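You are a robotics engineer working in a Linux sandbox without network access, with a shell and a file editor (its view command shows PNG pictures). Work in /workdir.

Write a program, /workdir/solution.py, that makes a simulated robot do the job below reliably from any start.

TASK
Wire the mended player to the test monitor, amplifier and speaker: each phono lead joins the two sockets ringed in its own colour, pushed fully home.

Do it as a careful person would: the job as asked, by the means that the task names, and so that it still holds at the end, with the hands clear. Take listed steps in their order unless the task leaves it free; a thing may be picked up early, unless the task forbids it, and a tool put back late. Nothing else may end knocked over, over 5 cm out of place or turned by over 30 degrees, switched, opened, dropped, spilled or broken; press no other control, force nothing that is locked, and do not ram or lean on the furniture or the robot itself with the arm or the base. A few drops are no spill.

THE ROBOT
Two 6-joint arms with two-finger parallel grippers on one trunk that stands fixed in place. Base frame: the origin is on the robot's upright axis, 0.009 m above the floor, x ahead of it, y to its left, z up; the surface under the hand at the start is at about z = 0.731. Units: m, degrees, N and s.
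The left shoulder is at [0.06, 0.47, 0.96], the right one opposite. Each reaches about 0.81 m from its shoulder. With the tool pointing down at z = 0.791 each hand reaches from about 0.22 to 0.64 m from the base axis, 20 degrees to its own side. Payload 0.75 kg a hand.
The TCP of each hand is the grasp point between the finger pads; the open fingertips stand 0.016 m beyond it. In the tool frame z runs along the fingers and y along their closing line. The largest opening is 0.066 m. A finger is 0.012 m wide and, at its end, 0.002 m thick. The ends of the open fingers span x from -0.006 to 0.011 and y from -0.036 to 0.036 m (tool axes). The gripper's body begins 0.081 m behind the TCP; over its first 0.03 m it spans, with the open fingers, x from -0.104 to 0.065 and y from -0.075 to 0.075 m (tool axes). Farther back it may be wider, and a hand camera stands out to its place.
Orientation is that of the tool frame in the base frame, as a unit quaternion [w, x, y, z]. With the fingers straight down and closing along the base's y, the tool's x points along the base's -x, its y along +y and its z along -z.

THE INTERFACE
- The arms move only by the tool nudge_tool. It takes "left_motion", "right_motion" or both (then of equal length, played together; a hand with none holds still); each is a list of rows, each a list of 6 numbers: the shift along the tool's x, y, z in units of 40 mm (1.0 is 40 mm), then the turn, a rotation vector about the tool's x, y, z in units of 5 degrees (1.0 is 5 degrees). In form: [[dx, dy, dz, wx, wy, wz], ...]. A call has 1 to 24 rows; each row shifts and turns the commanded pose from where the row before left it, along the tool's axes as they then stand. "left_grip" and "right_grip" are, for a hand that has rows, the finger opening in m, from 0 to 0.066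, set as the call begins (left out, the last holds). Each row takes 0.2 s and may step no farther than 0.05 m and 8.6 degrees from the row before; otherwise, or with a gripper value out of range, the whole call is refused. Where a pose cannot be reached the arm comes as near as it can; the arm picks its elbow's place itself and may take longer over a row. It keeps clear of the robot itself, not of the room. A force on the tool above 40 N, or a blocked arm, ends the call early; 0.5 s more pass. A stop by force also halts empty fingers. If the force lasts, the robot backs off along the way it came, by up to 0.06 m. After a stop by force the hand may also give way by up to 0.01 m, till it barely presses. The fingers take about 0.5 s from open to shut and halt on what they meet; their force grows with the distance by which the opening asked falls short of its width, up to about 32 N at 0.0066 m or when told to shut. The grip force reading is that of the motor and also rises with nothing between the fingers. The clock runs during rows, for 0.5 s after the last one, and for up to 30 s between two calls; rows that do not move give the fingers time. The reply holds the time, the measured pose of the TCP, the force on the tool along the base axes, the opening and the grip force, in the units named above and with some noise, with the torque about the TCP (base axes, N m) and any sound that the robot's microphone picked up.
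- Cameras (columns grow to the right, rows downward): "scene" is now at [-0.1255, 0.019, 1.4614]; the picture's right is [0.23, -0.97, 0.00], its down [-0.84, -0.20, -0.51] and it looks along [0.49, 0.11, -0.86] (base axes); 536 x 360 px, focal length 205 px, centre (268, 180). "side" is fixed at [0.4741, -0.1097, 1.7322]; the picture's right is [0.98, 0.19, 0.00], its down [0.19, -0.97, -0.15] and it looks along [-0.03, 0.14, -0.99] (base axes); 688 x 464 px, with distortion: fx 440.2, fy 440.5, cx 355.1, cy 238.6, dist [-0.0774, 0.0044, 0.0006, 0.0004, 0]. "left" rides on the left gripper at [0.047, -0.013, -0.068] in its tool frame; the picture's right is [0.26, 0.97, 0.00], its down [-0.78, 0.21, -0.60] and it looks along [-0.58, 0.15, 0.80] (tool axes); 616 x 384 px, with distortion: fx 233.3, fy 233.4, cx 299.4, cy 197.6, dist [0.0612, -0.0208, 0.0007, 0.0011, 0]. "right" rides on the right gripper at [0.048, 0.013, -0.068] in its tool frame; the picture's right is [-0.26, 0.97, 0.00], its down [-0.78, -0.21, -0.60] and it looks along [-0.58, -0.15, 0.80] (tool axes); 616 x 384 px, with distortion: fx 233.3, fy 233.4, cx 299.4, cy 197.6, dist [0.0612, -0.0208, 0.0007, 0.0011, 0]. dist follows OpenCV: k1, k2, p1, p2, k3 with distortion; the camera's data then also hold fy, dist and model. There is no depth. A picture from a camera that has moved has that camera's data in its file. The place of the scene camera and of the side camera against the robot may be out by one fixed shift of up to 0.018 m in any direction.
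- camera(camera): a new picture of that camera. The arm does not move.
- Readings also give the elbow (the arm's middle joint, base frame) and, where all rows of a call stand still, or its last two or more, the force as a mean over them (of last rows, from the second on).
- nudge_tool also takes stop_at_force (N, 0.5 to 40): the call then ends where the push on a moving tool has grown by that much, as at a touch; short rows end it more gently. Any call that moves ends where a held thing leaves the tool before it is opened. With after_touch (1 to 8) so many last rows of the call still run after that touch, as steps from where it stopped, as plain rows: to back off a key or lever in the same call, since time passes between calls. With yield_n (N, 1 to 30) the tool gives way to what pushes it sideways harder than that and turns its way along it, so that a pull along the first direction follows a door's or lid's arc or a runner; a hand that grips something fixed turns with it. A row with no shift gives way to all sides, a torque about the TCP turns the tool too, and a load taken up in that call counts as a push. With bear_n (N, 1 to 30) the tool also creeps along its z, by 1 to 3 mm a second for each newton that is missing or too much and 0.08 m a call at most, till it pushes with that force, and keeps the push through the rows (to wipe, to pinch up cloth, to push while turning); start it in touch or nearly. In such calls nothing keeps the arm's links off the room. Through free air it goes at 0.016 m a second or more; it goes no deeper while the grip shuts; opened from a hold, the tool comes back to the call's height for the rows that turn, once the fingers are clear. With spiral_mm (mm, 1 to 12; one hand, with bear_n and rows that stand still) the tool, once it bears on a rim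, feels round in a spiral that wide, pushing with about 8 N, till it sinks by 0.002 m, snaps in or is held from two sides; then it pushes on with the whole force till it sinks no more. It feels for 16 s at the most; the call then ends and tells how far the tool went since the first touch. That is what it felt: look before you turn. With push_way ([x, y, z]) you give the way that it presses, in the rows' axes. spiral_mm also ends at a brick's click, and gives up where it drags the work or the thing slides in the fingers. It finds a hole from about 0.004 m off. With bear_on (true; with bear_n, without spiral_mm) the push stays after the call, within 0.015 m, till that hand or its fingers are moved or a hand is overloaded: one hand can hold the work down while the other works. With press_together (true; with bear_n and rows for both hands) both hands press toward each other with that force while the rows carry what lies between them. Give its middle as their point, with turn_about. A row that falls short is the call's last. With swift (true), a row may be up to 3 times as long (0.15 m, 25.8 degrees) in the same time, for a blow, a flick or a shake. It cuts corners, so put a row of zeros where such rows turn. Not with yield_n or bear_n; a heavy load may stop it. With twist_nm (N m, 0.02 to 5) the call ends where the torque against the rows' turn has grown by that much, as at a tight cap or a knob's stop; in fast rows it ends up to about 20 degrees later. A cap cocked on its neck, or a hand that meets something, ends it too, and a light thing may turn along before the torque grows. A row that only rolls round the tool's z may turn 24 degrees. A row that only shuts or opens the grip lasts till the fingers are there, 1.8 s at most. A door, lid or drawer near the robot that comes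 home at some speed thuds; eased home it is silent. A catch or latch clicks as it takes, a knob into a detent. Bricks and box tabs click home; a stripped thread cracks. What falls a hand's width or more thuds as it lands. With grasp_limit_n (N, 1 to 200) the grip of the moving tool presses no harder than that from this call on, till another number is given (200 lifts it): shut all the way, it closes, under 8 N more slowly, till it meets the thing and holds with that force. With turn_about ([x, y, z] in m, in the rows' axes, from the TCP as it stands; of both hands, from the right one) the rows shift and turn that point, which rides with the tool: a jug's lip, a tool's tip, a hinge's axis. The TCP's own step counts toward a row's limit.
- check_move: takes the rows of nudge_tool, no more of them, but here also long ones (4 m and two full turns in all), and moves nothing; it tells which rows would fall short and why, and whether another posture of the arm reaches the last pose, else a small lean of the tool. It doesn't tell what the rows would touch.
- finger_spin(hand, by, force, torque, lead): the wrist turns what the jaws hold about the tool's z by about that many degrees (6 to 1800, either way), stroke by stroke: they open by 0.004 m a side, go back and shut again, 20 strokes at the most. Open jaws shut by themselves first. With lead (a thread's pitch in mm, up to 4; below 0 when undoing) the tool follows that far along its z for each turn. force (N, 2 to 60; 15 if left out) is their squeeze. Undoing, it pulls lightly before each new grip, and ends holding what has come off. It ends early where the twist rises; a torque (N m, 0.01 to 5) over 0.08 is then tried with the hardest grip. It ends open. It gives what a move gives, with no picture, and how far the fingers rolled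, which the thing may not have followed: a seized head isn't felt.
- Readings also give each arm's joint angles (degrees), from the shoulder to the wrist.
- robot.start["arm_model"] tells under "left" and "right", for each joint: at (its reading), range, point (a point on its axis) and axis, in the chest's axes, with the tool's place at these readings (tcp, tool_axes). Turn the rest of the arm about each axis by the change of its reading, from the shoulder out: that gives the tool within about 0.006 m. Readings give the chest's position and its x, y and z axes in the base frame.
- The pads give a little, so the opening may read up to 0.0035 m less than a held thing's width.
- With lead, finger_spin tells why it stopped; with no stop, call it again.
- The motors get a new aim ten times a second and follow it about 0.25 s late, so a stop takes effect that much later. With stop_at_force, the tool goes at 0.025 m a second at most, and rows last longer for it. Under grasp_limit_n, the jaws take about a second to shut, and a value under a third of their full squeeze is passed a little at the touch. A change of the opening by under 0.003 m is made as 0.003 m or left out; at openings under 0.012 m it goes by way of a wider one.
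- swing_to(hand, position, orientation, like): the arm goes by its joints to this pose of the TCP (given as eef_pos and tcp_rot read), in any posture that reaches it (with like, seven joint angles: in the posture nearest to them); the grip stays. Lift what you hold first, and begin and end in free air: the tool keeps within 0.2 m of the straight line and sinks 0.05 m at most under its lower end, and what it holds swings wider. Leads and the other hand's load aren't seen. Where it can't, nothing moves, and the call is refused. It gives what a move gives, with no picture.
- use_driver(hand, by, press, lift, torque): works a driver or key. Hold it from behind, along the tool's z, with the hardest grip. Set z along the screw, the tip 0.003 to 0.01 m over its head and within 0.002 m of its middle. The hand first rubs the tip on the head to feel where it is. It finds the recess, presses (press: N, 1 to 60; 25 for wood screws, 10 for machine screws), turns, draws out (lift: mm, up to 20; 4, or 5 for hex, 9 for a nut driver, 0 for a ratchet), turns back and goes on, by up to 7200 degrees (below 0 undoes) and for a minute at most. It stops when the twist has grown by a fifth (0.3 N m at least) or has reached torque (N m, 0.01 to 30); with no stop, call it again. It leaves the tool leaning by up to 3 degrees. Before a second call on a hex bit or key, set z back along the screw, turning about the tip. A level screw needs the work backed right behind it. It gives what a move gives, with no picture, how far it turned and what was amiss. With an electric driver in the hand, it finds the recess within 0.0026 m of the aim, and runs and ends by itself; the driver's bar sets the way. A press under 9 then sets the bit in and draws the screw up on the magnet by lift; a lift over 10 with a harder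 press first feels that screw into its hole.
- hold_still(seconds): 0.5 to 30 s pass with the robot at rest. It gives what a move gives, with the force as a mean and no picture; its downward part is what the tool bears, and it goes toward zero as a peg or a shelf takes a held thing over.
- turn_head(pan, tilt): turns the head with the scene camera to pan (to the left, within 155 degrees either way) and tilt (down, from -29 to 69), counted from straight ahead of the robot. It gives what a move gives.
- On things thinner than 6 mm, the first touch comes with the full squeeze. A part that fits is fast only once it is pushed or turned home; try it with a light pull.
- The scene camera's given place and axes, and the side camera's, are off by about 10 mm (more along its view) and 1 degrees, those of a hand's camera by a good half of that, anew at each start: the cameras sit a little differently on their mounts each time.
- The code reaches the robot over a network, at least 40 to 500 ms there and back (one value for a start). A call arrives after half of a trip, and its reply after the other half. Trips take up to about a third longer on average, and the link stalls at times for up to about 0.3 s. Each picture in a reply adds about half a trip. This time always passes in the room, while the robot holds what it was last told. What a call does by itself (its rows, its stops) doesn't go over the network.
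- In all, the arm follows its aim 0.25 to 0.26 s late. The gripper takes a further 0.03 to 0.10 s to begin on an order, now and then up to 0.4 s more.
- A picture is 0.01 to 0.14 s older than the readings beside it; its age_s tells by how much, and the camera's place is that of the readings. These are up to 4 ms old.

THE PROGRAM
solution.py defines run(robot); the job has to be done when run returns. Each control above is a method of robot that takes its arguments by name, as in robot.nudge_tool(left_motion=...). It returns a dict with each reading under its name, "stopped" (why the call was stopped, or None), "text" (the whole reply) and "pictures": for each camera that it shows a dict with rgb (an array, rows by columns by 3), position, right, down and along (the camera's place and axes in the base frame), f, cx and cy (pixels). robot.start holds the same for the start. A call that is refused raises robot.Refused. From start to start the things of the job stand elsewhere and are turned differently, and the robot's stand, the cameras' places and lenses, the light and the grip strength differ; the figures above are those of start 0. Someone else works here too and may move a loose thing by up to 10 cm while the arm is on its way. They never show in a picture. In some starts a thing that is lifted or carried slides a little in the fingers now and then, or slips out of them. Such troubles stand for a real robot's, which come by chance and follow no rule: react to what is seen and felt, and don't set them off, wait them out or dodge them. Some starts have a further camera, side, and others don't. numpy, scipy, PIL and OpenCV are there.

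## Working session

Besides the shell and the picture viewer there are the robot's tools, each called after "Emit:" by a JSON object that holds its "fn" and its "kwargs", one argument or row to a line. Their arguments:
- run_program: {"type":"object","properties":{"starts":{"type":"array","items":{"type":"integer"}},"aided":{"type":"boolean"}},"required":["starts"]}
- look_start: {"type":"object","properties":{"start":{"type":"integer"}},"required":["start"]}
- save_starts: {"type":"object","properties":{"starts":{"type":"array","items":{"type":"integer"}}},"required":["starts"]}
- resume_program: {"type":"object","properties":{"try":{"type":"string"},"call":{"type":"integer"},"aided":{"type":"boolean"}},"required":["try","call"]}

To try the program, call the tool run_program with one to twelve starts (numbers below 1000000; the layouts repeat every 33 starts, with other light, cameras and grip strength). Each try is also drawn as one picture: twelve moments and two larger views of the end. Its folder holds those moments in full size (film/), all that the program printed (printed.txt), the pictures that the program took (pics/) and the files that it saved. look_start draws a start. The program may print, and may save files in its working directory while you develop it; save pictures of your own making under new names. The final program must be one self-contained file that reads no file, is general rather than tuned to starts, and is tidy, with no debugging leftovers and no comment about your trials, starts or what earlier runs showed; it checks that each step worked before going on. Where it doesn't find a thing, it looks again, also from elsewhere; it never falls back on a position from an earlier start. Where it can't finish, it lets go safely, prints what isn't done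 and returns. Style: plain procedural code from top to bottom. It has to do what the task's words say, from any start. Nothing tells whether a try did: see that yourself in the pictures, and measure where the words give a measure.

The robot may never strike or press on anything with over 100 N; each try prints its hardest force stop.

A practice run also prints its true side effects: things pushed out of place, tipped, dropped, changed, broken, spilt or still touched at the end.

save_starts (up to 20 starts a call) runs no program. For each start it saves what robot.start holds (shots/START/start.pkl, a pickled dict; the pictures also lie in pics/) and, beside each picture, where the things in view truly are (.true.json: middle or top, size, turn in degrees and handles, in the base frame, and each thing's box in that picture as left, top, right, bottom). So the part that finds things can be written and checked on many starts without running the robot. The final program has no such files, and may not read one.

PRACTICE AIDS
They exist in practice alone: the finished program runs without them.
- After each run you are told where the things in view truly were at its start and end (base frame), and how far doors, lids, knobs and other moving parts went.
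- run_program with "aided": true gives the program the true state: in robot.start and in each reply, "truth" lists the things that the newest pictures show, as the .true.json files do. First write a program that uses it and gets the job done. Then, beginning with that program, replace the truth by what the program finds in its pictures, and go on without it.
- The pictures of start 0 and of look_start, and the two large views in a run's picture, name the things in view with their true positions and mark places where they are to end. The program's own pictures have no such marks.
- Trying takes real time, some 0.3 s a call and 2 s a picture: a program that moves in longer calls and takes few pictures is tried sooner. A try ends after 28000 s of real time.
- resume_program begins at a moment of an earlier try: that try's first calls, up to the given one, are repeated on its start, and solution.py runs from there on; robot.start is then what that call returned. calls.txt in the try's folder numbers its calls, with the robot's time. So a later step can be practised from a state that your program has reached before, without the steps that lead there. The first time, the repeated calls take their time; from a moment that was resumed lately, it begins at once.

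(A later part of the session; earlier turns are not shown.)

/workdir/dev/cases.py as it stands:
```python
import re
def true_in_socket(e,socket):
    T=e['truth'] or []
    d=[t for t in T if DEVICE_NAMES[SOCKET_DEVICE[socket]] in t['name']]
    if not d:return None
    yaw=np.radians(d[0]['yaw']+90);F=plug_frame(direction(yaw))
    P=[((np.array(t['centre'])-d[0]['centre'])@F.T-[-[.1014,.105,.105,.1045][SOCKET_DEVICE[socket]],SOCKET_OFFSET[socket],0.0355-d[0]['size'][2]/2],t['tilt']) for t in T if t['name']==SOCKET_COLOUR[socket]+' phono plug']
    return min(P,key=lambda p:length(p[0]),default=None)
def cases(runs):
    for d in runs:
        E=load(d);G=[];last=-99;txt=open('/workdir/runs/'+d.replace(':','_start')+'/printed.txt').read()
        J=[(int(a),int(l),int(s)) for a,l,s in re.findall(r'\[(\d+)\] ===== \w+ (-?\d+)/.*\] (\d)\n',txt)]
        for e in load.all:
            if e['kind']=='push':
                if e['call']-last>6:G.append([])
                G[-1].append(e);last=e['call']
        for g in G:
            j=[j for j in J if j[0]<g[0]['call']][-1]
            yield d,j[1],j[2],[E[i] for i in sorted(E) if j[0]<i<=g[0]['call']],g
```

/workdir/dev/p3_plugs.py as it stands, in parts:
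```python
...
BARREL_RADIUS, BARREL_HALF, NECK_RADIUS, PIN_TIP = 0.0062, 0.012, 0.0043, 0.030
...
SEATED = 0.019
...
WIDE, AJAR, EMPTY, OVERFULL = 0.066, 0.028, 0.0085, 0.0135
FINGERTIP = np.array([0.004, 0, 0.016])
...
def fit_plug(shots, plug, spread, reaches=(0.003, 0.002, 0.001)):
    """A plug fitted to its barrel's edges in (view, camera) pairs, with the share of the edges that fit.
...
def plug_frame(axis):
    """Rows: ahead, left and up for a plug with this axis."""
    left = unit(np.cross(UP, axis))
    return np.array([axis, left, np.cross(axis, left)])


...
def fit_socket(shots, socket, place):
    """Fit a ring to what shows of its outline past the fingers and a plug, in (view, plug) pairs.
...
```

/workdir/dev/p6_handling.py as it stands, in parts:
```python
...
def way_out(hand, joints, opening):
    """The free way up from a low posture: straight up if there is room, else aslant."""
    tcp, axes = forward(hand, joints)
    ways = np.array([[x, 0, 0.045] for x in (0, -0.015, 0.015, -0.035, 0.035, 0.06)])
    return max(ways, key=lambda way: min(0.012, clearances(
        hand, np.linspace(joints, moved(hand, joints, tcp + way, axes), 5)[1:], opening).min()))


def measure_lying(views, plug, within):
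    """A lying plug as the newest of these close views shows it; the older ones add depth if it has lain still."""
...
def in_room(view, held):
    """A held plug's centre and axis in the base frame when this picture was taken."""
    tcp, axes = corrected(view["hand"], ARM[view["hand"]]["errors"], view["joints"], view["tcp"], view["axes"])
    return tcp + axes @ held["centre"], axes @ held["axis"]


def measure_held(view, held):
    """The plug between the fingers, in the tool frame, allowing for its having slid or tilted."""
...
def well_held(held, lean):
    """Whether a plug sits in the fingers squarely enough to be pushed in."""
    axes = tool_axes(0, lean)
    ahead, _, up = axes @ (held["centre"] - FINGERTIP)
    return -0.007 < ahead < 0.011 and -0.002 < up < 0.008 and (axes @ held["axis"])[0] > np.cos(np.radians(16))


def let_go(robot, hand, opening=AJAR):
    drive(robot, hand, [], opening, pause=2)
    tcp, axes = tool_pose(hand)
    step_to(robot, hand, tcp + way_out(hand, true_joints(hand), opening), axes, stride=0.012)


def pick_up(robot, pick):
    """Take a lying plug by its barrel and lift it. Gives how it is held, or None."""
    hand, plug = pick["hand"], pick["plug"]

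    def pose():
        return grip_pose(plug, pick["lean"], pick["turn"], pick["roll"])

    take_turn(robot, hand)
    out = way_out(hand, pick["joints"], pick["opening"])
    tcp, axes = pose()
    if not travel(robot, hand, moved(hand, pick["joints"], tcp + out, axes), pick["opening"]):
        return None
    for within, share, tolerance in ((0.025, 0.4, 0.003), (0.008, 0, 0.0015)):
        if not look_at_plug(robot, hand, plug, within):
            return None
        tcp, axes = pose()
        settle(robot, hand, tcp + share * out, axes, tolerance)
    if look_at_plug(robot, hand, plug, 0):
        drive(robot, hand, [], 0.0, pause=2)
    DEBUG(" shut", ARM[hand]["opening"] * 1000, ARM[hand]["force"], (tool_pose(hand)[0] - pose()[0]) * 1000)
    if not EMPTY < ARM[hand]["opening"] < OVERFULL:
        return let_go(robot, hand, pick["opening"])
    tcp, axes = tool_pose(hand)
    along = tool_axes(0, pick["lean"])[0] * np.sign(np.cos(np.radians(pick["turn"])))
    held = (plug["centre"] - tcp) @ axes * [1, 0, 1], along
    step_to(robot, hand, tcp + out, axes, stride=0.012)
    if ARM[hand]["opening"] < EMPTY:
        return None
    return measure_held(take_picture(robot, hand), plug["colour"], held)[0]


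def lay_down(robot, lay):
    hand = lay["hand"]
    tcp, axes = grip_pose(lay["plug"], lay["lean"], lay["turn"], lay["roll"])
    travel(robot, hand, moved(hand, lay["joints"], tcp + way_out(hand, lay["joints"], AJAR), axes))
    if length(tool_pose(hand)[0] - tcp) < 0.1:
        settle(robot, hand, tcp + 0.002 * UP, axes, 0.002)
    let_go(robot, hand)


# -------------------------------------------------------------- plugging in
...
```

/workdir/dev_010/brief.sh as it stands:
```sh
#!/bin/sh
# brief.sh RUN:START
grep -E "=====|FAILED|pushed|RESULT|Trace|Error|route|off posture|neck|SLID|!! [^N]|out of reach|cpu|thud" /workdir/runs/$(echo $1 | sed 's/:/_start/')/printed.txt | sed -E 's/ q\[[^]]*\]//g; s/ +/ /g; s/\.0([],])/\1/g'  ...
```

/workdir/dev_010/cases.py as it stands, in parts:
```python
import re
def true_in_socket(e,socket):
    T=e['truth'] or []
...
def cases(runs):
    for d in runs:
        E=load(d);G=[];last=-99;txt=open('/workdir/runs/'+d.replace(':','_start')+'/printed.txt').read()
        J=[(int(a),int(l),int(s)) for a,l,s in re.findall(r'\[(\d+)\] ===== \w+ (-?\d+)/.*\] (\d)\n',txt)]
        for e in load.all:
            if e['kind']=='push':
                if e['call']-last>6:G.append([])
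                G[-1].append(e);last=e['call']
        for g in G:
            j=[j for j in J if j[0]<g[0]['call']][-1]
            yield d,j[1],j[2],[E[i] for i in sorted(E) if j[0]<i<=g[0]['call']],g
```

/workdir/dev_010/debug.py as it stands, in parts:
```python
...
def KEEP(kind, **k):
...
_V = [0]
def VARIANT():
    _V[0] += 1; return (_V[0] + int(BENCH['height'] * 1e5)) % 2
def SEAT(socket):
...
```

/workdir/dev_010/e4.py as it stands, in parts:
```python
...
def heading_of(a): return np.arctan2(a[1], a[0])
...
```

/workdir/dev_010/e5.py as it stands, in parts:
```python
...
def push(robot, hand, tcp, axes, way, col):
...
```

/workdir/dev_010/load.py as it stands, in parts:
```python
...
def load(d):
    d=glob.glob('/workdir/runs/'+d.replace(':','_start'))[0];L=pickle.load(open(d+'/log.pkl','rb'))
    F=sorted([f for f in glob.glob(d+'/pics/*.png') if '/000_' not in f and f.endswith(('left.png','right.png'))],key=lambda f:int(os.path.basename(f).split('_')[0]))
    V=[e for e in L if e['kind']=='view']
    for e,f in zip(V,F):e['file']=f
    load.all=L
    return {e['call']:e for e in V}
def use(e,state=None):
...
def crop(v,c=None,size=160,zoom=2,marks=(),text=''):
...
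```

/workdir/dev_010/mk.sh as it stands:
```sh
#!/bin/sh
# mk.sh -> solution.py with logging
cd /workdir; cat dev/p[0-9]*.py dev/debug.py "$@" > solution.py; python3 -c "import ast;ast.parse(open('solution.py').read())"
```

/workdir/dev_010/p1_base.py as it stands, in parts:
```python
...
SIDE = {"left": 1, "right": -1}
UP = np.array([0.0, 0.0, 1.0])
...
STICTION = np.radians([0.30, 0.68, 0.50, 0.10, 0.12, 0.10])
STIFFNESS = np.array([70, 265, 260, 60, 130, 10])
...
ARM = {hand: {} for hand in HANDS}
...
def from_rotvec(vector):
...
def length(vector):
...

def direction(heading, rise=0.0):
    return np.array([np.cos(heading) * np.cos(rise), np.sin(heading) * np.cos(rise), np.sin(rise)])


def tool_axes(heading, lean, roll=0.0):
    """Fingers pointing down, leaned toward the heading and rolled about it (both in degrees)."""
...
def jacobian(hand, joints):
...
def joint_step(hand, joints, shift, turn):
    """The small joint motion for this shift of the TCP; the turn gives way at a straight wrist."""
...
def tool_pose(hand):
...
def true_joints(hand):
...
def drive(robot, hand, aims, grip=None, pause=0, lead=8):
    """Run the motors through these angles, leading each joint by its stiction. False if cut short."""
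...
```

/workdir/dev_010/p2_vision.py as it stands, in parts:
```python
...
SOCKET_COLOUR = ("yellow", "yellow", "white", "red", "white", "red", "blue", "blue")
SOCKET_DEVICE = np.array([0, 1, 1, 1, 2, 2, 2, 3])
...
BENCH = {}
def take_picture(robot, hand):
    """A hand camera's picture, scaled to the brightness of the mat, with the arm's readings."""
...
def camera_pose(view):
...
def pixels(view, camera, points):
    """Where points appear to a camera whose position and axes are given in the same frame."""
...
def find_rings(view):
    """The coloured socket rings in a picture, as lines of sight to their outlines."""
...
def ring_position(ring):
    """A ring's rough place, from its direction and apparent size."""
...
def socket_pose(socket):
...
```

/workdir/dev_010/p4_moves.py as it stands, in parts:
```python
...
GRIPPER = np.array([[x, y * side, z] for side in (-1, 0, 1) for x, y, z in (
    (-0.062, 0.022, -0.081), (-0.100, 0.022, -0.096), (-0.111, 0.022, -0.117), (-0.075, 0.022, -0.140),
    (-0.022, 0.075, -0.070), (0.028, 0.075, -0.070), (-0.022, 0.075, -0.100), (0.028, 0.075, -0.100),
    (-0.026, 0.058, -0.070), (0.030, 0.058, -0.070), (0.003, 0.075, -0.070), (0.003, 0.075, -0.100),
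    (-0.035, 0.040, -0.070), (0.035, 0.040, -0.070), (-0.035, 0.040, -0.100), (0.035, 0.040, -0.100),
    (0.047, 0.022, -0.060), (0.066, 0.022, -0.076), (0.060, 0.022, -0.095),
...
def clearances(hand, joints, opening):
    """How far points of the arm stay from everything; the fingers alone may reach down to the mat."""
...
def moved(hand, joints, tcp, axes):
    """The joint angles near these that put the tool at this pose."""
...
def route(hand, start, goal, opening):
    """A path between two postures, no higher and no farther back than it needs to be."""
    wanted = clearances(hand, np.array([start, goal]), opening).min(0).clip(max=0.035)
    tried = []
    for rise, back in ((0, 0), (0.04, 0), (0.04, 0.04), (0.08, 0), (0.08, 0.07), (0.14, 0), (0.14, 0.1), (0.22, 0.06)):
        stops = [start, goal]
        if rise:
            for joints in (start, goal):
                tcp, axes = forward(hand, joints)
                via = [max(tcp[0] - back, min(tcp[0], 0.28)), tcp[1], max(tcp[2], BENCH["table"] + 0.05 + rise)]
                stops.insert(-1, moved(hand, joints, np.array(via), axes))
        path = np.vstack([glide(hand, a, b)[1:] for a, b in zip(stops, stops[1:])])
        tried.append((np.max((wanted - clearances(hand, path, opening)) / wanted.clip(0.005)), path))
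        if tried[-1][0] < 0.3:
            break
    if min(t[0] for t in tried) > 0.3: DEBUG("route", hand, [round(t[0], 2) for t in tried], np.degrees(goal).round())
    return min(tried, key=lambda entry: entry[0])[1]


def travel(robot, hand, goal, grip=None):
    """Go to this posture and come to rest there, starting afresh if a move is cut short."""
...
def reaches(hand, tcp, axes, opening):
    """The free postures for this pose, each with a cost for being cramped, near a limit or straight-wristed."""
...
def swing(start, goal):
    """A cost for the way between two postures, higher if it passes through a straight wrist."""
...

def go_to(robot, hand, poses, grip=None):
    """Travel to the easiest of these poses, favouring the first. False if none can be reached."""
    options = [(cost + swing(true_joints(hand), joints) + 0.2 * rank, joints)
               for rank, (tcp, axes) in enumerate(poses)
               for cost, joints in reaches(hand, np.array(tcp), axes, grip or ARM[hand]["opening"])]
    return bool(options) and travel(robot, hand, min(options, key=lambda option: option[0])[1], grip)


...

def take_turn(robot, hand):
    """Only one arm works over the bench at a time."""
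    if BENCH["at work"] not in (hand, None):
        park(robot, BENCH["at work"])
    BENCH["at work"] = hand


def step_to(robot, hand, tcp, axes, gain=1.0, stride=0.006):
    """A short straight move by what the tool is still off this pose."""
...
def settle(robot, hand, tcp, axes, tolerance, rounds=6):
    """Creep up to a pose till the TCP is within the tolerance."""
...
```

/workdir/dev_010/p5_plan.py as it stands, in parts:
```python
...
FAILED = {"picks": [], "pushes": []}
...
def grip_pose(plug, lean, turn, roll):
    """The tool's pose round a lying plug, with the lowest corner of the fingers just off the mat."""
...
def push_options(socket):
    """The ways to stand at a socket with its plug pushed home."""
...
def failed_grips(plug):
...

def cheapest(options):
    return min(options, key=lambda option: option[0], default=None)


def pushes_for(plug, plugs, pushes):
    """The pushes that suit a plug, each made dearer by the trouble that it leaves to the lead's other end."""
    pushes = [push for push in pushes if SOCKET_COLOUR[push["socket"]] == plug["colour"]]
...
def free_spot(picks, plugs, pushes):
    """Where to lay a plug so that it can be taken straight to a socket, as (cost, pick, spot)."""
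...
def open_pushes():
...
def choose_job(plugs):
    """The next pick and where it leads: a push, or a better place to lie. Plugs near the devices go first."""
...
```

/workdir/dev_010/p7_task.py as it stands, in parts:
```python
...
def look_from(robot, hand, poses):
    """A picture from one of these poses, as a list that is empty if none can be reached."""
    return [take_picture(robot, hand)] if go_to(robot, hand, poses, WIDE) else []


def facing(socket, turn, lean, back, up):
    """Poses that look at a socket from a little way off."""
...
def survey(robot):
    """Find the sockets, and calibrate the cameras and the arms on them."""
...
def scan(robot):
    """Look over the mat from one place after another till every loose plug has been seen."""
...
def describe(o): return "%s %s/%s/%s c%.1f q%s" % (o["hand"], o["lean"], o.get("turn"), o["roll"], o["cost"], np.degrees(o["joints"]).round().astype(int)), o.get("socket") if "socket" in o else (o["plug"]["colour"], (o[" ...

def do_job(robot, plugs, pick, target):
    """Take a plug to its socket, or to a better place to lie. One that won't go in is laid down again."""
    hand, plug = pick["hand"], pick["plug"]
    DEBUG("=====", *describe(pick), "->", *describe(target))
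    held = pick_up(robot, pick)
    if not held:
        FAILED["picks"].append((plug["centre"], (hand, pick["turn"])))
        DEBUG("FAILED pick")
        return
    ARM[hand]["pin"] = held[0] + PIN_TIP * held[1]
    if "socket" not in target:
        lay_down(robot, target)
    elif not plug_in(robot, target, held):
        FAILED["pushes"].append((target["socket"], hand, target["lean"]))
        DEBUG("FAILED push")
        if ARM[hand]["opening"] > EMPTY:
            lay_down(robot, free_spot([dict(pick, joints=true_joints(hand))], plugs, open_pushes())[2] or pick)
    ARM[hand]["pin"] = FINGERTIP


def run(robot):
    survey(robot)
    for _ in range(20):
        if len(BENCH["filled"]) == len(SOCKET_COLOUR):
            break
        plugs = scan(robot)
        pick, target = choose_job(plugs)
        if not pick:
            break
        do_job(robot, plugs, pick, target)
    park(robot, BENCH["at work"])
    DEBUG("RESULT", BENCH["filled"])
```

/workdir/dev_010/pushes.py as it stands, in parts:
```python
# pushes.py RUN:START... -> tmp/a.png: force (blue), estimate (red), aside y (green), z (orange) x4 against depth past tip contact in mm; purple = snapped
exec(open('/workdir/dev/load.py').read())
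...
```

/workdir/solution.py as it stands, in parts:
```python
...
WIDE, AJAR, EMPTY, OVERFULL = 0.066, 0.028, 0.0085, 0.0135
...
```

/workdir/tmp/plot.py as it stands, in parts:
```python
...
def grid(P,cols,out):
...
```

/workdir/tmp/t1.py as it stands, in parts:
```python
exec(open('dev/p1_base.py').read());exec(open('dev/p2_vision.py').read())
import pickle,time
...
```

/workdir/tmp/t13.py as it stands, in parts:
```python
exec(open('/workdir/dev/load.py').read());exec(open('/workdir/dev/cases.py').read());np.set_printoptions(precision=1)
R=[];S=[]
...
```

```bash
cd /workdir && python3 - <<'E'
s=open('dev/p6_handling.py').read()
a=s.index('def pick_up(')
s=s[:a]+'''def pick_up(robot, pick):
    """Take a lying plug by its barrel and lift it. Gives how it is held, or None."""
    hand, plug, grip, views = pick["hand"], pick["plug"], (pick["lean"], pick["turn"], pick["roll"]), []
    take_turn(robot, hand)
    out = way_out(hand, pick["joints"], pick["opening"])
    tcp, axes = grip_pose(plug, *grip)
    if not travel(robot, hand, moved(hand, pick["joints"], tcp + out, axes), pick["opening"]):
        return None
    for within, height, tolerance in ((0.025, 0.4, 0.003), (0.008, 0, 0.0015), (0, 0, 0.003)):
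        views.append(take_picture(robot, hand))
        seen = measure_lying(views, plug, within)
        if seen["share"] > 0.4 and seen["axis"] @ plug["axis"] > 0.9:
            plug = seen
        elif height and not failed_grips(plug):
            return None
        tcp, axes = grip_pose(plug, *grip)
        settle(robot, hand, tcp + height * out, axes, tolerance)
    drive(robot, hand, [], 0.0, pause=2)
    DEBUG(" shut", ARM[hand]["opening"] * 1000, ARM[hand]["force"], (tool_pose(hand)[0] - tcp) * 1000)
    if not EMPTY < ARM[hand]["opening"] < OVERFULL:
        let_go(robot, hand, pick["opening"])
        return None
    tcp, axes = tool_pose(hand)
    held = dict(plug, centre=(plug["centre"] - tcp) @ axes * [1, 0, 1],
                axis=tool_axes(0, pick["lean"])[0] * np.sign(np.cos(np.radians(pick["turn"]))))
    step_to(robot, hand, tcp + out, axes, stride=0.012)
    if ARM[hand]["opening"] < EMPTY:
        return None
    seen = measure_held(take_picture(robot, hand), held)
    return seen if seen["share"] > 0.55 else held


def lay_down(robot, lay, height):
    hand = lay["hand"]
    tcp, axes = grip_pose(lay["plug"], lay["lean"], lay["turn"], lay["roll"])
    travel(robot, hand, moved(hand, lay["joints"], tcp + way_out(hand, lay["joints"], AJAR), axes))
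    if length(tool_pose(hand)[0] - tcp) < 0.1:
        settle(robot, hand, tcp + height * UP, axes, 0.003)
    let_go(robot, hand)


# -------------------------------------------------------------- plugging in

# Where the pin's tip is held, from its socket: back, toward the arm's own side and up.
TO_SEE_RING = np.array([[0.019, 0.022, 0.06], [0.019, 0.045, 0.045], [0.019, -0.04, 0.055], [0.045, 0.01, 0.075]])
TO_SEE_PLUG = np.array([[0.014, 0.024, 0.002], [0.014, -0.032, 0.002], [0.04, 0.015, 0.002]])


def push_pose(push, place, held, short):
    """The tool's pose with the held plug in line with the socket, the barrel's centre this far from the ring."""
    way = direction(socket_pose(push["socket"])[1])
    axes = tool_axes(heading_of(way), push["lean"], push["roll"])
    axes = from_rotvec(np.cross(axes @ held["axis"], way)) @ axes
    return place - short * way - axes @ held["centre"], axes


def posture_at(push, place, held, offset):
    """The posture with the pin's tip this far from its socket, or None if there is no room for it."""
    hand, (tcp, axes) = push["hand"], push_pose(push, place, held, PIN_TIP)
    way, left = axes @ held["axis"], axes[:, 1]
    joints = moved(hand, push["joints"], tcp + offset @ np.array([-way, SIDE[hand] * left, np.cross(way, left)]), axes)
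    return joints if clearances(hand, joints, OVERFULL)[:len(GRIPPER)].min() > 0 else None


def views_round(robot, push, place, held, offsets):
    """Pictures, one at a time, with the held plug at these offsets from its socket."""
    hand = push["hand"]
    for offset in offsets:
        joints = posture_at(push, place, held, offset)
        if joints is not None and ARM[hand]["opening"] > EMPTY and travel(robot, hand, joints):
            yield take_picture(robot, hand)


def line_up(robot, push, held):
    """Bring the pin just in front of its socket. Gives the socket's place and the held plug, or None."""
    hand, socket = push["hand"], push["socket"]
    expected = socket_pose(socket)[0]
    for view in views_round(robot, push, expected, held, TO_SEE_RING):
        shots = [(view, in_room(view, held))]
        guesses = [expected] + [ring_position(ring) for ring in find_rings(view) if ring["colour"] == held["colour"]]
        place, support = max((fit_socket(shots, socket, guess) for guess in guesses if length(guess - expected) < 0.04),
                             key=lambda fit: min(fit[1], 25))
        DEBUG(" ring", (place - expected) * 1000, support, len(guesses))
        if support >= 18:
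            break
    else:
        return None
    # The plug is measured against the plain front, since the ring behind it would pass for part of it.
    for view in views_round(robot, push, place, held, TO_SEE_PLUG):
        seen = measure_held(view, held)
        if seen["share"] > 0.55:
            break
    else:
        return None
    if not well_held(seen, push["lean"]) or posture_at(push, place, seen, [SEATED - PIN_TIP, 0, 0]) is None:
        DEBUG(" badly held", well_held(seen, push["lean"]))
        return None
    settle(robot, hand, *push_pose(push, place, seen, PIN_TIP + 0.012), 0.002)
    shots += [(near, in_room(near, seen)) for near in (view, take_picture(robot, hand))]
    place, support = fit_socket(shots, socket, place)
    DEBUG(" ring", (place - expected) * 1000, support)
    settle(robot, hand, *push_pose(push, place, seen, PIN_TIP + 0.007), 0.001)
    return (place, seen) if ARM[hand]["opening"] > EMPTY else None


def push_home(robot, hand, home, way, limit=27):
    """Push straight toward this place of the TCP, then ease off. Gives "home" (it snapped), "stuck" or "missed".

    The soft arm would sag under a plain push, so travel that fails to happen is turned into
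    the joint deflections that give a force along the way alone."""
    arm, stride = ARM[hand], 0.002
    slopes = jacobian(hand, true_joints(hand))[:3]
    per_newton = way @ slopes / STIFFNESS
    give = way @ slopes @ per_newton
    snaps, load, asked, steps_left, tipped = arm["snaps"], 0.0, 0.0, 12, False
    depth = (tool_pose(hand)[0] - home) @ way
    for step in range(70):
        off = tool_pose(hand)[0] - home
        gained, depth = off @ way - depth, off @ way
        ahead, *sways = (joint_step(hand, true_joints(hand), line, np.zeros(3)) for line in plug_frame(way))
        short = max(asked - gained, -load * give) if step > 1 else 0
        load += short / give
        firm = load > limit or length(arm["force"]) > 33
        steps_left -= 4 * (arm["snaps"] > snaps) + firm
        # A pin that bears on the front beside the hole tips over and lets the hand lurch.
        tipped = gained > 0.008 or length(off - depth * way) > 0.005
        KEEP('push', hand=hand, depth=depth + 0.011, aside=off - depth * way, way=way, est=load, snapped=arm["snaps"] > snaps)
        if tipped or steps_left <= 0 or depth > 0.025:
            break
        asked = 0 if firm else stride
        aim = arm["aim"] + (asked - short) * ahead + short / give * per_newton - 0.4 * (plug_frame(way)[1:] @ off) @ sways
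        if step == 0:
            arm["preload"] = STICTION * np.clip(2 * ahead, -1, 1)
        if load > 4:
            sway = sways[step % 2] * (0.0007 + 0.00004 * load)
            tipped = not drive(robot, hand, aim + np.outer([1, 1, -1, -1, 0], sway), pause=1)
        else:
            tipped = not drive(robot, hand, [aim], pause=1, lead=0)
        if tipped:
            break
    DEBUG(" pushed", step, depth * 1000, load, arm["force"], "home" if arm["snaps"] > snaps else "missed" if tipped else "stuck")
    arm["preload"] = np.zeros(6)
    drive(robot, hand, np.linspace(arm["aim"], arm["joints"], 4), pause=2, lead=0)
    return "home" if arm["snaps"] > snaps else "missed" if tipped else "stuck"


def look_at_socket(view, socket):
    """What a picture shows in a socket: "empty", "home", "stuck" (a plug that stands proud) or None if unclear.

    Also gives how far a plug stands proud, and notes where the device now is."""
    (expected, yaw), camera, colour = socket_pose(socket), camera_pose(view), SOCKET_COLOUR[socket]
    way = direction(yaw)
    if any(ring["colour"] == colour and length(ring_position(ring) - expected) < 0.025 for ring in find_rings(view)):
        return "empty", 0

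    def standing(place, spread):
        guesses = [dict(colour=colour, centre=place - (SEATED + run) * way, axis=way, halo=0) for run in (0, 0.005, 0.01, -0.005)]
        return max((fit_plug([(view, camera)], guess, spread) for guess in guesses), key=lambda fit: fit["share"])

    plug = standing(expected, [0.005, 0.005, 0.0005, 0.03, 0.02, 0.4])
    place, support = max((fit_socket([(view, (plug["centre"], plug["axis"]))], socket, guess)
                          for guess in (expected, plug["centre"] + SEATED * way)), key=lambda fit: fit[1])
    plug = standing(place, [0.005, 0.0003, 0.00005, 0.01, 0.005, 0.4])
    proud = (place - plug["centre"]) @ way - SEATED
    DEBUG(" socket", socket, (place - expected) * 1000, support, "proud", proud * 1000, plug["share"], SEAT(socket))
    if support < 15 or plug["share"] < 0.4:
        return None, 0
    BENCH["devices"][SOCKET_DEVICE[socket], :2] += (place - expected)[:2]
    return "stuck" if proud > 0.0025 else "home", proud


def press_in(robot, push, proud):
    """Take a plug that stands proud of its socket by the neck and push on the barrel's shoulder."""
    hand, (place, yaw), leaned = push["hand"], socket_pose(push["socket"]), tool_axes(0, push["lean"])
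    held = dict(centre=FINGERTIP + [BARREL_HALF + 0.0075, 0, 0.003] @ leaned, axis=leaned[0])
    tcp, axes = push_pose(push, place, held, SEATED + proud)
    if not travel(robot, hand, moved(hand, push["joints"], tcp + 0.03 * UP, axes), AJAR):
        return "stuck"
    settle(robot, hand, tcp, axes, 0.001)
    drive(robot, hand, [], 0.0, pause=2)
    DEBUG(" neck", ARM[hand]["opening"] * 1000); take_picture(robot, hand)
    outcome = push_home(robot, hand, tcp + proud * direction(yaw), direction(yaw))
    DEBUG(" neck", ARM[hand]["opening"] * 1000); take_picture(robot, hand)
    let_go(robot, hand)
    return outcome


def plug_in(robot, push, held):
    """Push the held plug into its socket and let go. False if it didn't enter and is still held, or was lost."""
    hand, socket = push["hand"], push["socket"]
    way = direction(socket_pose(socket)[1])
    lined_up = line_up(robot, push, held)
    if not lined_up:
        return False
    home, axes = push_pose(push, *lined_up, SEATED)
    outcome = push_home(robot, hand, home, way, VARIANT())
    if outcome == "missed":
        step_to(robot, hand, home - 0.03 * way, axes)
        DEBUG(" missed"); take_picture(robot, hand)
        return False
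    # A device that was pushed back lies as far beyond its old place as the hand went.
    slid = max((tool_pose(hand)[0] - home) @ way - 0.003, 0)
    BENCH["devices"][SOCKET_DEVICE[socket], :2] += (lined_up[0] - socket_pose(socket)[0] + slid * way)[:2]
    let_go(robot, hand)
    BENCH["filled"][socket] = outcome
    seen, proud = look_at_socket(take_picture(robot, hand), socket)
    if seen == "empty":
        del BENCH["filled"][socket]
    elif seen and outcome == "stuck":
        BENCH["filled"][socket] = press_in(robot, push, proud)
        DEBUG(look_at_socket(take_picture(robot, hand), socket))
    return True
'''
open('dev/p6_handling.py','w').write(s)
E
cat > tmp/t20.py <<'E'
exec(open('/workdir/dev/load.py').read());exec(open('/workdir/dev/cases.py').read());np.set_printoptions(precision=1)
SEAT=lambda s:'';L=[]
def DEBUG(*a):print(*[round(float(x),2) if isinstance(x,(float,np.floating)) else x for x in a],end=' ')
for d in sys.argv[1:]:
    E=load(d);txt=open('/workdir/runs/'+d.replace(':','_start')+'/printed.txt').read()
    for i,s in re.findall(r'\[(\d+)\]  socket (\d)',txt):
        e=E[int(i)];v=use(e);print(d,i,end=' ');r=look_at_socket(v,int(s));T=true_in_socket(e,int(s));print(r[0],T and T[0]*1000)
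        L.append(crop(v,pixels(v,camera_pose(v),socket_pose(int(s))[0]-[.015,0,0]),90,2,(),str(r[0])))
grid(L,9,'tmp/a.png')
E
rm tmp/a.png; python3 tmp/t20.py 010:0 010:1 010:9 010:19
```

```text
010:0 104  socket 5 [ 0.2 -1.6  1.2] 32 proud -2.2 0.69  home [-0.8 -0.2  1. ]
010:0 170  socket 3 [-6.5 -1.   0. ] 32 proud -1.42 0.59  home [-1.3  0.8  1. ]
010:0 292  socket 2 [-2.1  1.4 -0.1] 25 proud -0.26 0.66  home [ 1. -1.  0.]
010:0 393  socket 7 [-6.7 -1.4  0.1] 35 proud -0.66 0.59  home [1.  0.7 0. ]
010:0 505  socket 1 [-0.9  0.1  0.3] 20 proud 1.99 0.74  home [ 0. -1.  0.]
010:0 576  socket 0 [-0.7 -0.   0.6] 35 proud 1.15 0.56  home [ 0.7 -0.1  0. ]
010:0 645  socket 6 [-5.5 -0.4  0.1] 32 proud -2.75 0.62  home [-0.2  0.8  1. ]
010:0 717 empty [ -8. -14. -30.]
010:0 1062 empty [ -8. -19. -30.]
010:1 89  socket 3 [-2.4 -1.2  0.2] 34 proud -0.46 0.59  home [0.1 0.2 0. ]
010:1 209 empty [-10.8  -9.1 -29. ]
010:1 285  socket 1 [0. 0. 0.] 0 proud 3.91 0.32  None [ -4.4   1.9 -26. ]
010:1 447  socket 7 [-0.6  1.2  0.6] 35 proud 0.09 0.53  home [1.1 0.4 0. ]
010:1 515  socket 1 [-1.1 -0.1  0.3] 35 proud -0.23 0.66  home [-0.5  1.4  0. ]
010:1 590  socket 5 [-3.1 -0.5  0.2] 35 proud -1.7 0.62  home [-0.5  0.9  1. ]
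010:1 698  socket 6 [-2.4 -0.1  0.2] 30 proud -0.31 0.59  home [-0.3  0.3 -0. ]
010:1 821 empty [ -6.4 -22.7 -29. ]
010:1 882  socket 4 [-1.2  0.1  0.2] 31 proud -1.32 0.66  home [ 0.8  0.2 -0. ]
010:9 152  socket 5 [-3.  -1.5  0.2] 32 proud -2.51 0.66  home [0.6 1.  1. ]
010:9 313  socket 2 [-1.7  1.7  0. ] 31 proud -0.07 0.5  home [-0.   0.9  0. ]
010:9 452 empty [ -9.3   4.4 -30. ]
010:9 539 empty [ -0.7 -18.6 -27. ]
010:9 842 empty [-14.    2.6 -28. ]
010:9 912 empty [  1.8 -25.9 -28. ]
010:9 987  socket 7 [-3.2 -1.6  0.1] 34 proud 2.56 0.53  stuck [-0.1 -0.2  0. ]
010:9 1095  socket 1 [-0.7  0.1  0.7] 35 proud -1.73 0.53  home [0.4 1.4 1. ]
010:9 1219  socket 3 [-2.5 -1.2  0.2] 22 proud -1.11 0.62  home [-0.5 -0.4  1. ]
010:19 192 empty [ -0.2   2.9 -17. ]
010:19 278 empty [ -4.6  10.6 -27. ]
010:19 386  socket 7 [-2.6 -0.1  0.2] 35 proud -0.36 0.59  home [1.1 0.4 0. ]
010:19 538  socket 1 [-1.7  0.7  0.3] 35 proud -0.37 0.53  home [-1.1 -0.4  0. ]
010:19 596  socket 0 [-2.3 -0.4  0.2] 36 proud 1.34 0.59  home [-0.1 -1.3  0. ]
010:19 780  socket 5 [-6.9 -0.6  0.1] 35 proud -3.04 0.53  home [-0.5  0.2  1. ]
010:19 913  socket 4 [-0.5 -0.2  0.5] 35 proud -0.61 0.56  home [-0.3  0.4 -0. ]
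010:19 994  socket 3 [-1.5 -1.4  0.3] 28 proud -1.12 0.66  home [-0.9 -0.1  0. ]
```

View /workdir/tmp/a.png

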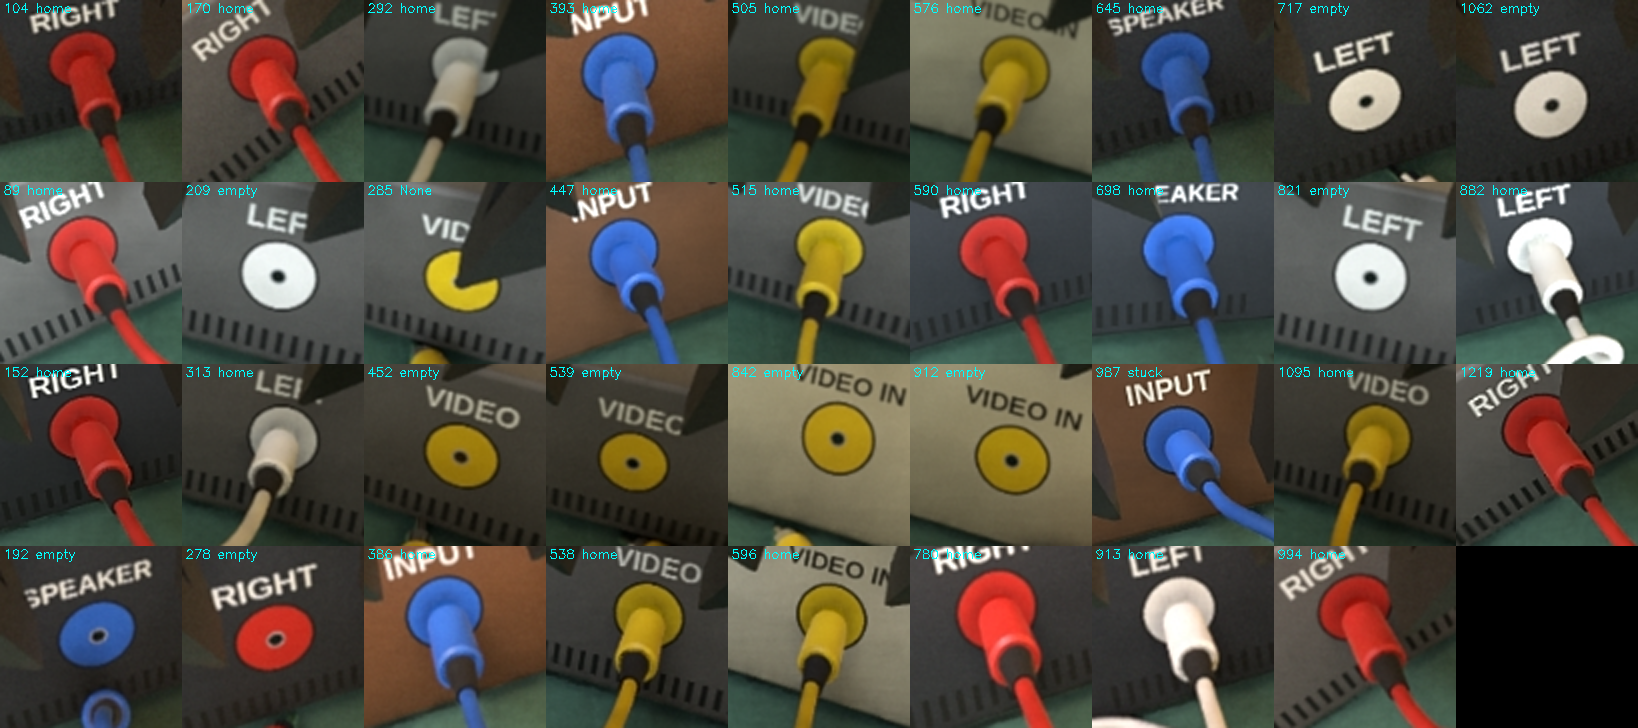

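```bash
cd /workdir && python3 - <<'E'
s=open('dev/p4_moves.py').read()
a=s.index('def go_to(');b=s.index('def take_turn(')
s=s[:a]+'''def go_to(robot, hand, poses):
    """Travel to the easiest of these poses, favouring the first, and open wide there. False if none can be reached."""
    options = [(cost + swing(true_joints(hand), joints) + 0.2 * rank, joints)
               for rank, (tcp, axes) in enumerate(poses) for cost, joints in reaches(hand, np.array(tcp), axes, WIDE)]
    if not options or not travel(robot, hand, cheapest(options)[1]):
        return False
    return ARM[hand]["opening"] > WIDE - 0.003 or drive(robot, hand, [], WIDE, pause=2)


def park(robot, hand):
    if BENCH["at work"] == hand:
        go_to(robot, hand, [([0.29, 0.4 * SIDE[hand], z], tool_axes(0, 15)) for z in (1.02, 1.06, 1.1)])
        BENCH["at work"] = None


'''+s[b:]
s=s.replace("    return min(tried, key=lambda entry: entry[0])[1]","    return cheapest(tried)[1]")
open('dev/p4_moves.py','w').write(s)
s=open('dev/p5_plan.py').read()
s=s.replace('''def cheapest(options):
    return min(options, key=lambda option: option[0], default=None)


''','')
open('dev/p5_plan.py','w').write(s)
s=open('dev/p1_base.py').read()
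s=s.replace('''def direction(heading''','''def cheapest(options):
    """The one of these tuples that begins with the lowest cost."""
    return min(options, key=lambda option: option[0], default=None)


def direction(heading''')
open('dev/p1_base.py','w').write(s)
s=open('dev/p7_task.py').read()
s=s.replace("go_to(robot, hand, poses, WIDE)","go_to(robot, hand, poses)")
a=s.index('def do_job(')
s=s[:a]+'''def do_job(robot, plugs, pick, target):
    """Take a plug to its socket, or to a better place to lie. One that won't go in is laid down again."""
    hand, plug = pick["hand"], pick["plug"]
    DEBUG("=====", *describe(pick), "->", *describe(target))
    held = pick_up(robot, pick)
    if not held:
        FAILED["picks"].append((plug["centre"], (hand, pick["turn"])))
        DEBUG("FAILED pick")
        return
    ARM[hand]["pin"] = held["centre"] + PIN_TIP * held["axis"]
    if "socket" not in target:
        lay_down(robot, target, 0.002)
    elif not plug_in(robot, target, held):
        FAILED["pushes"].append((target["socket"], hand, target["lean"]))
        DEBUG("FAILED push")
        if ARM[hand]["opening"] > 0.002:
            # It may have tipped, so it is let go with room for its length under the fingers.
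            lay_down(robot, free_spot([dict(pick, joints=true_joints(hand))], plugs, open_pushes())[2] or pick, 0.018)
    ARM[hand]["pin"] = FINGERTIP


def check_sockets(robot):
    """Look at every socket aslant, note what is in it, and press in any plug that stands proud."""
    order = range(len(SOCKET_COLOUR))
    for socket in order if BENCH["at work"] == "left" else order[::-1]:
        push = min(push_options(socket), key=lambda option: option["cost"], default=None)
        hand = "left" if socket_pose(socket)[0][1] > 0 else "right"
        take_turn(robot, hand)
        for turn in (-50, 45, 0):
            views = look_from(robot, hand, facing(socket, turn * SIDE[hand], 25, 0.075, 0.045))
            seen, proud = look_at_socket(views[0], socket) if views else (None, 0)
            DEBUG(" check", socket, turn, seen)
            if seen:
                break
        if seen == "empty":
            BENCH["filled"].pop(socket, None)
        elif seen and BENCH["filled"].get(socket) != "home":
            BENCH["filled"].pop(socket, None)
            push = min(push_options(socket), key=lambda option: option["cost"], default=None)
            BENCH["filled"][socket] = "stuck"
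            if push:
                take_turn(robot, push["hand"])
                BENCH["filled"][socket] = press_in(robot, push, proud)


def run(robot):
    survey(robot)
    checks = 0
    for _ in range(24):
        plugs = scan(robot) if len(BENCH["filled"]) < len(SOCKET_COLOUR) else []
        pick, target = choose_job(plugs)
        if pick:
            do_job(robot, plugs, pick, target)
            continue
        check_sockets(robot)
        checks += 1
        if checks == 2 or list(BENCH["filled"].values()) == ["home"] * len(SOCKET_COLOUR):
            break
    park(robot, BENCH["at work"])
    DEBUG("RESULT", BENCH["filled"])
'''
open('dev/p7_task.py','w').write(s)
s=open('dev/debug.py').read()
s=s.replace("    _V[0] += 1; return (_V[0] + int(BENCH['height'] * 1e5)) % 2","    _V[0] += 1; return 4.5 if _V[0] == 7 else 27")
open('dev/debug.py','w').write(s)
E
sed -i 's/neck|SLID/neck|badly/' dev/brief.sh; sh dev/mk.sh; cat > dev/lint.py <<'E'
# undefined / unused names in solution.py
import ast,builtins,sys,symtable
src=open(sys.argv[1] if len(sys.argv)>1 else '/workdir/solution.py').read();top=symtable.symtable(src,'s','exec')
defined={s.get_name() for s in top.get_symbols() if s.is_assigned() or s.is_imported() or s.is_namespace()};used=set()
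def walk(t):
    free={n for c in t.get_children() for n in walk(c)}
    for s in t.get_symbols():
        n=s.get_name()
        if s.is_global() and s.is_referenced():
            used.add(n)
            if n not in defined and not hasattr(builtins,n):print('undefined',n,t.get_name())
        if t is not top and s.is_local() and not s.is_referenced() and n not in free and n[0] not in '_.':print('unused local',n,t.get_name())
    return {s.get_name() for s in t.get_symbols() if s.is_free()}
walk(top);print('unused:',sorted(defined-used));print('long lines:',sum(len(l)>120 for l in src.split('\n') if 'DEBUG' not in l))
E
python3 dev/lint.py
```

```text
unused local row guess_bench
unused local colour behind_seated
unused local x misfits
unused local centre fit_socket
unused local axis fit_socket
unused local points gap
unused local plug failed_grips
unused local plug pushes_for
unused local others pushes_for
unused local within measure_lying
unused local place standing
unused local lean facing
unused local back facing
unused local up facing
unused local place facing
unused local heading facing
unused local hand over_mat
unused local x over_mat
unused local y over_mat
unused local heading over_mat
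unused local lean over_mat
unused local socket SEAT
unused local F SEAT
unused: []
long lines: 24
```

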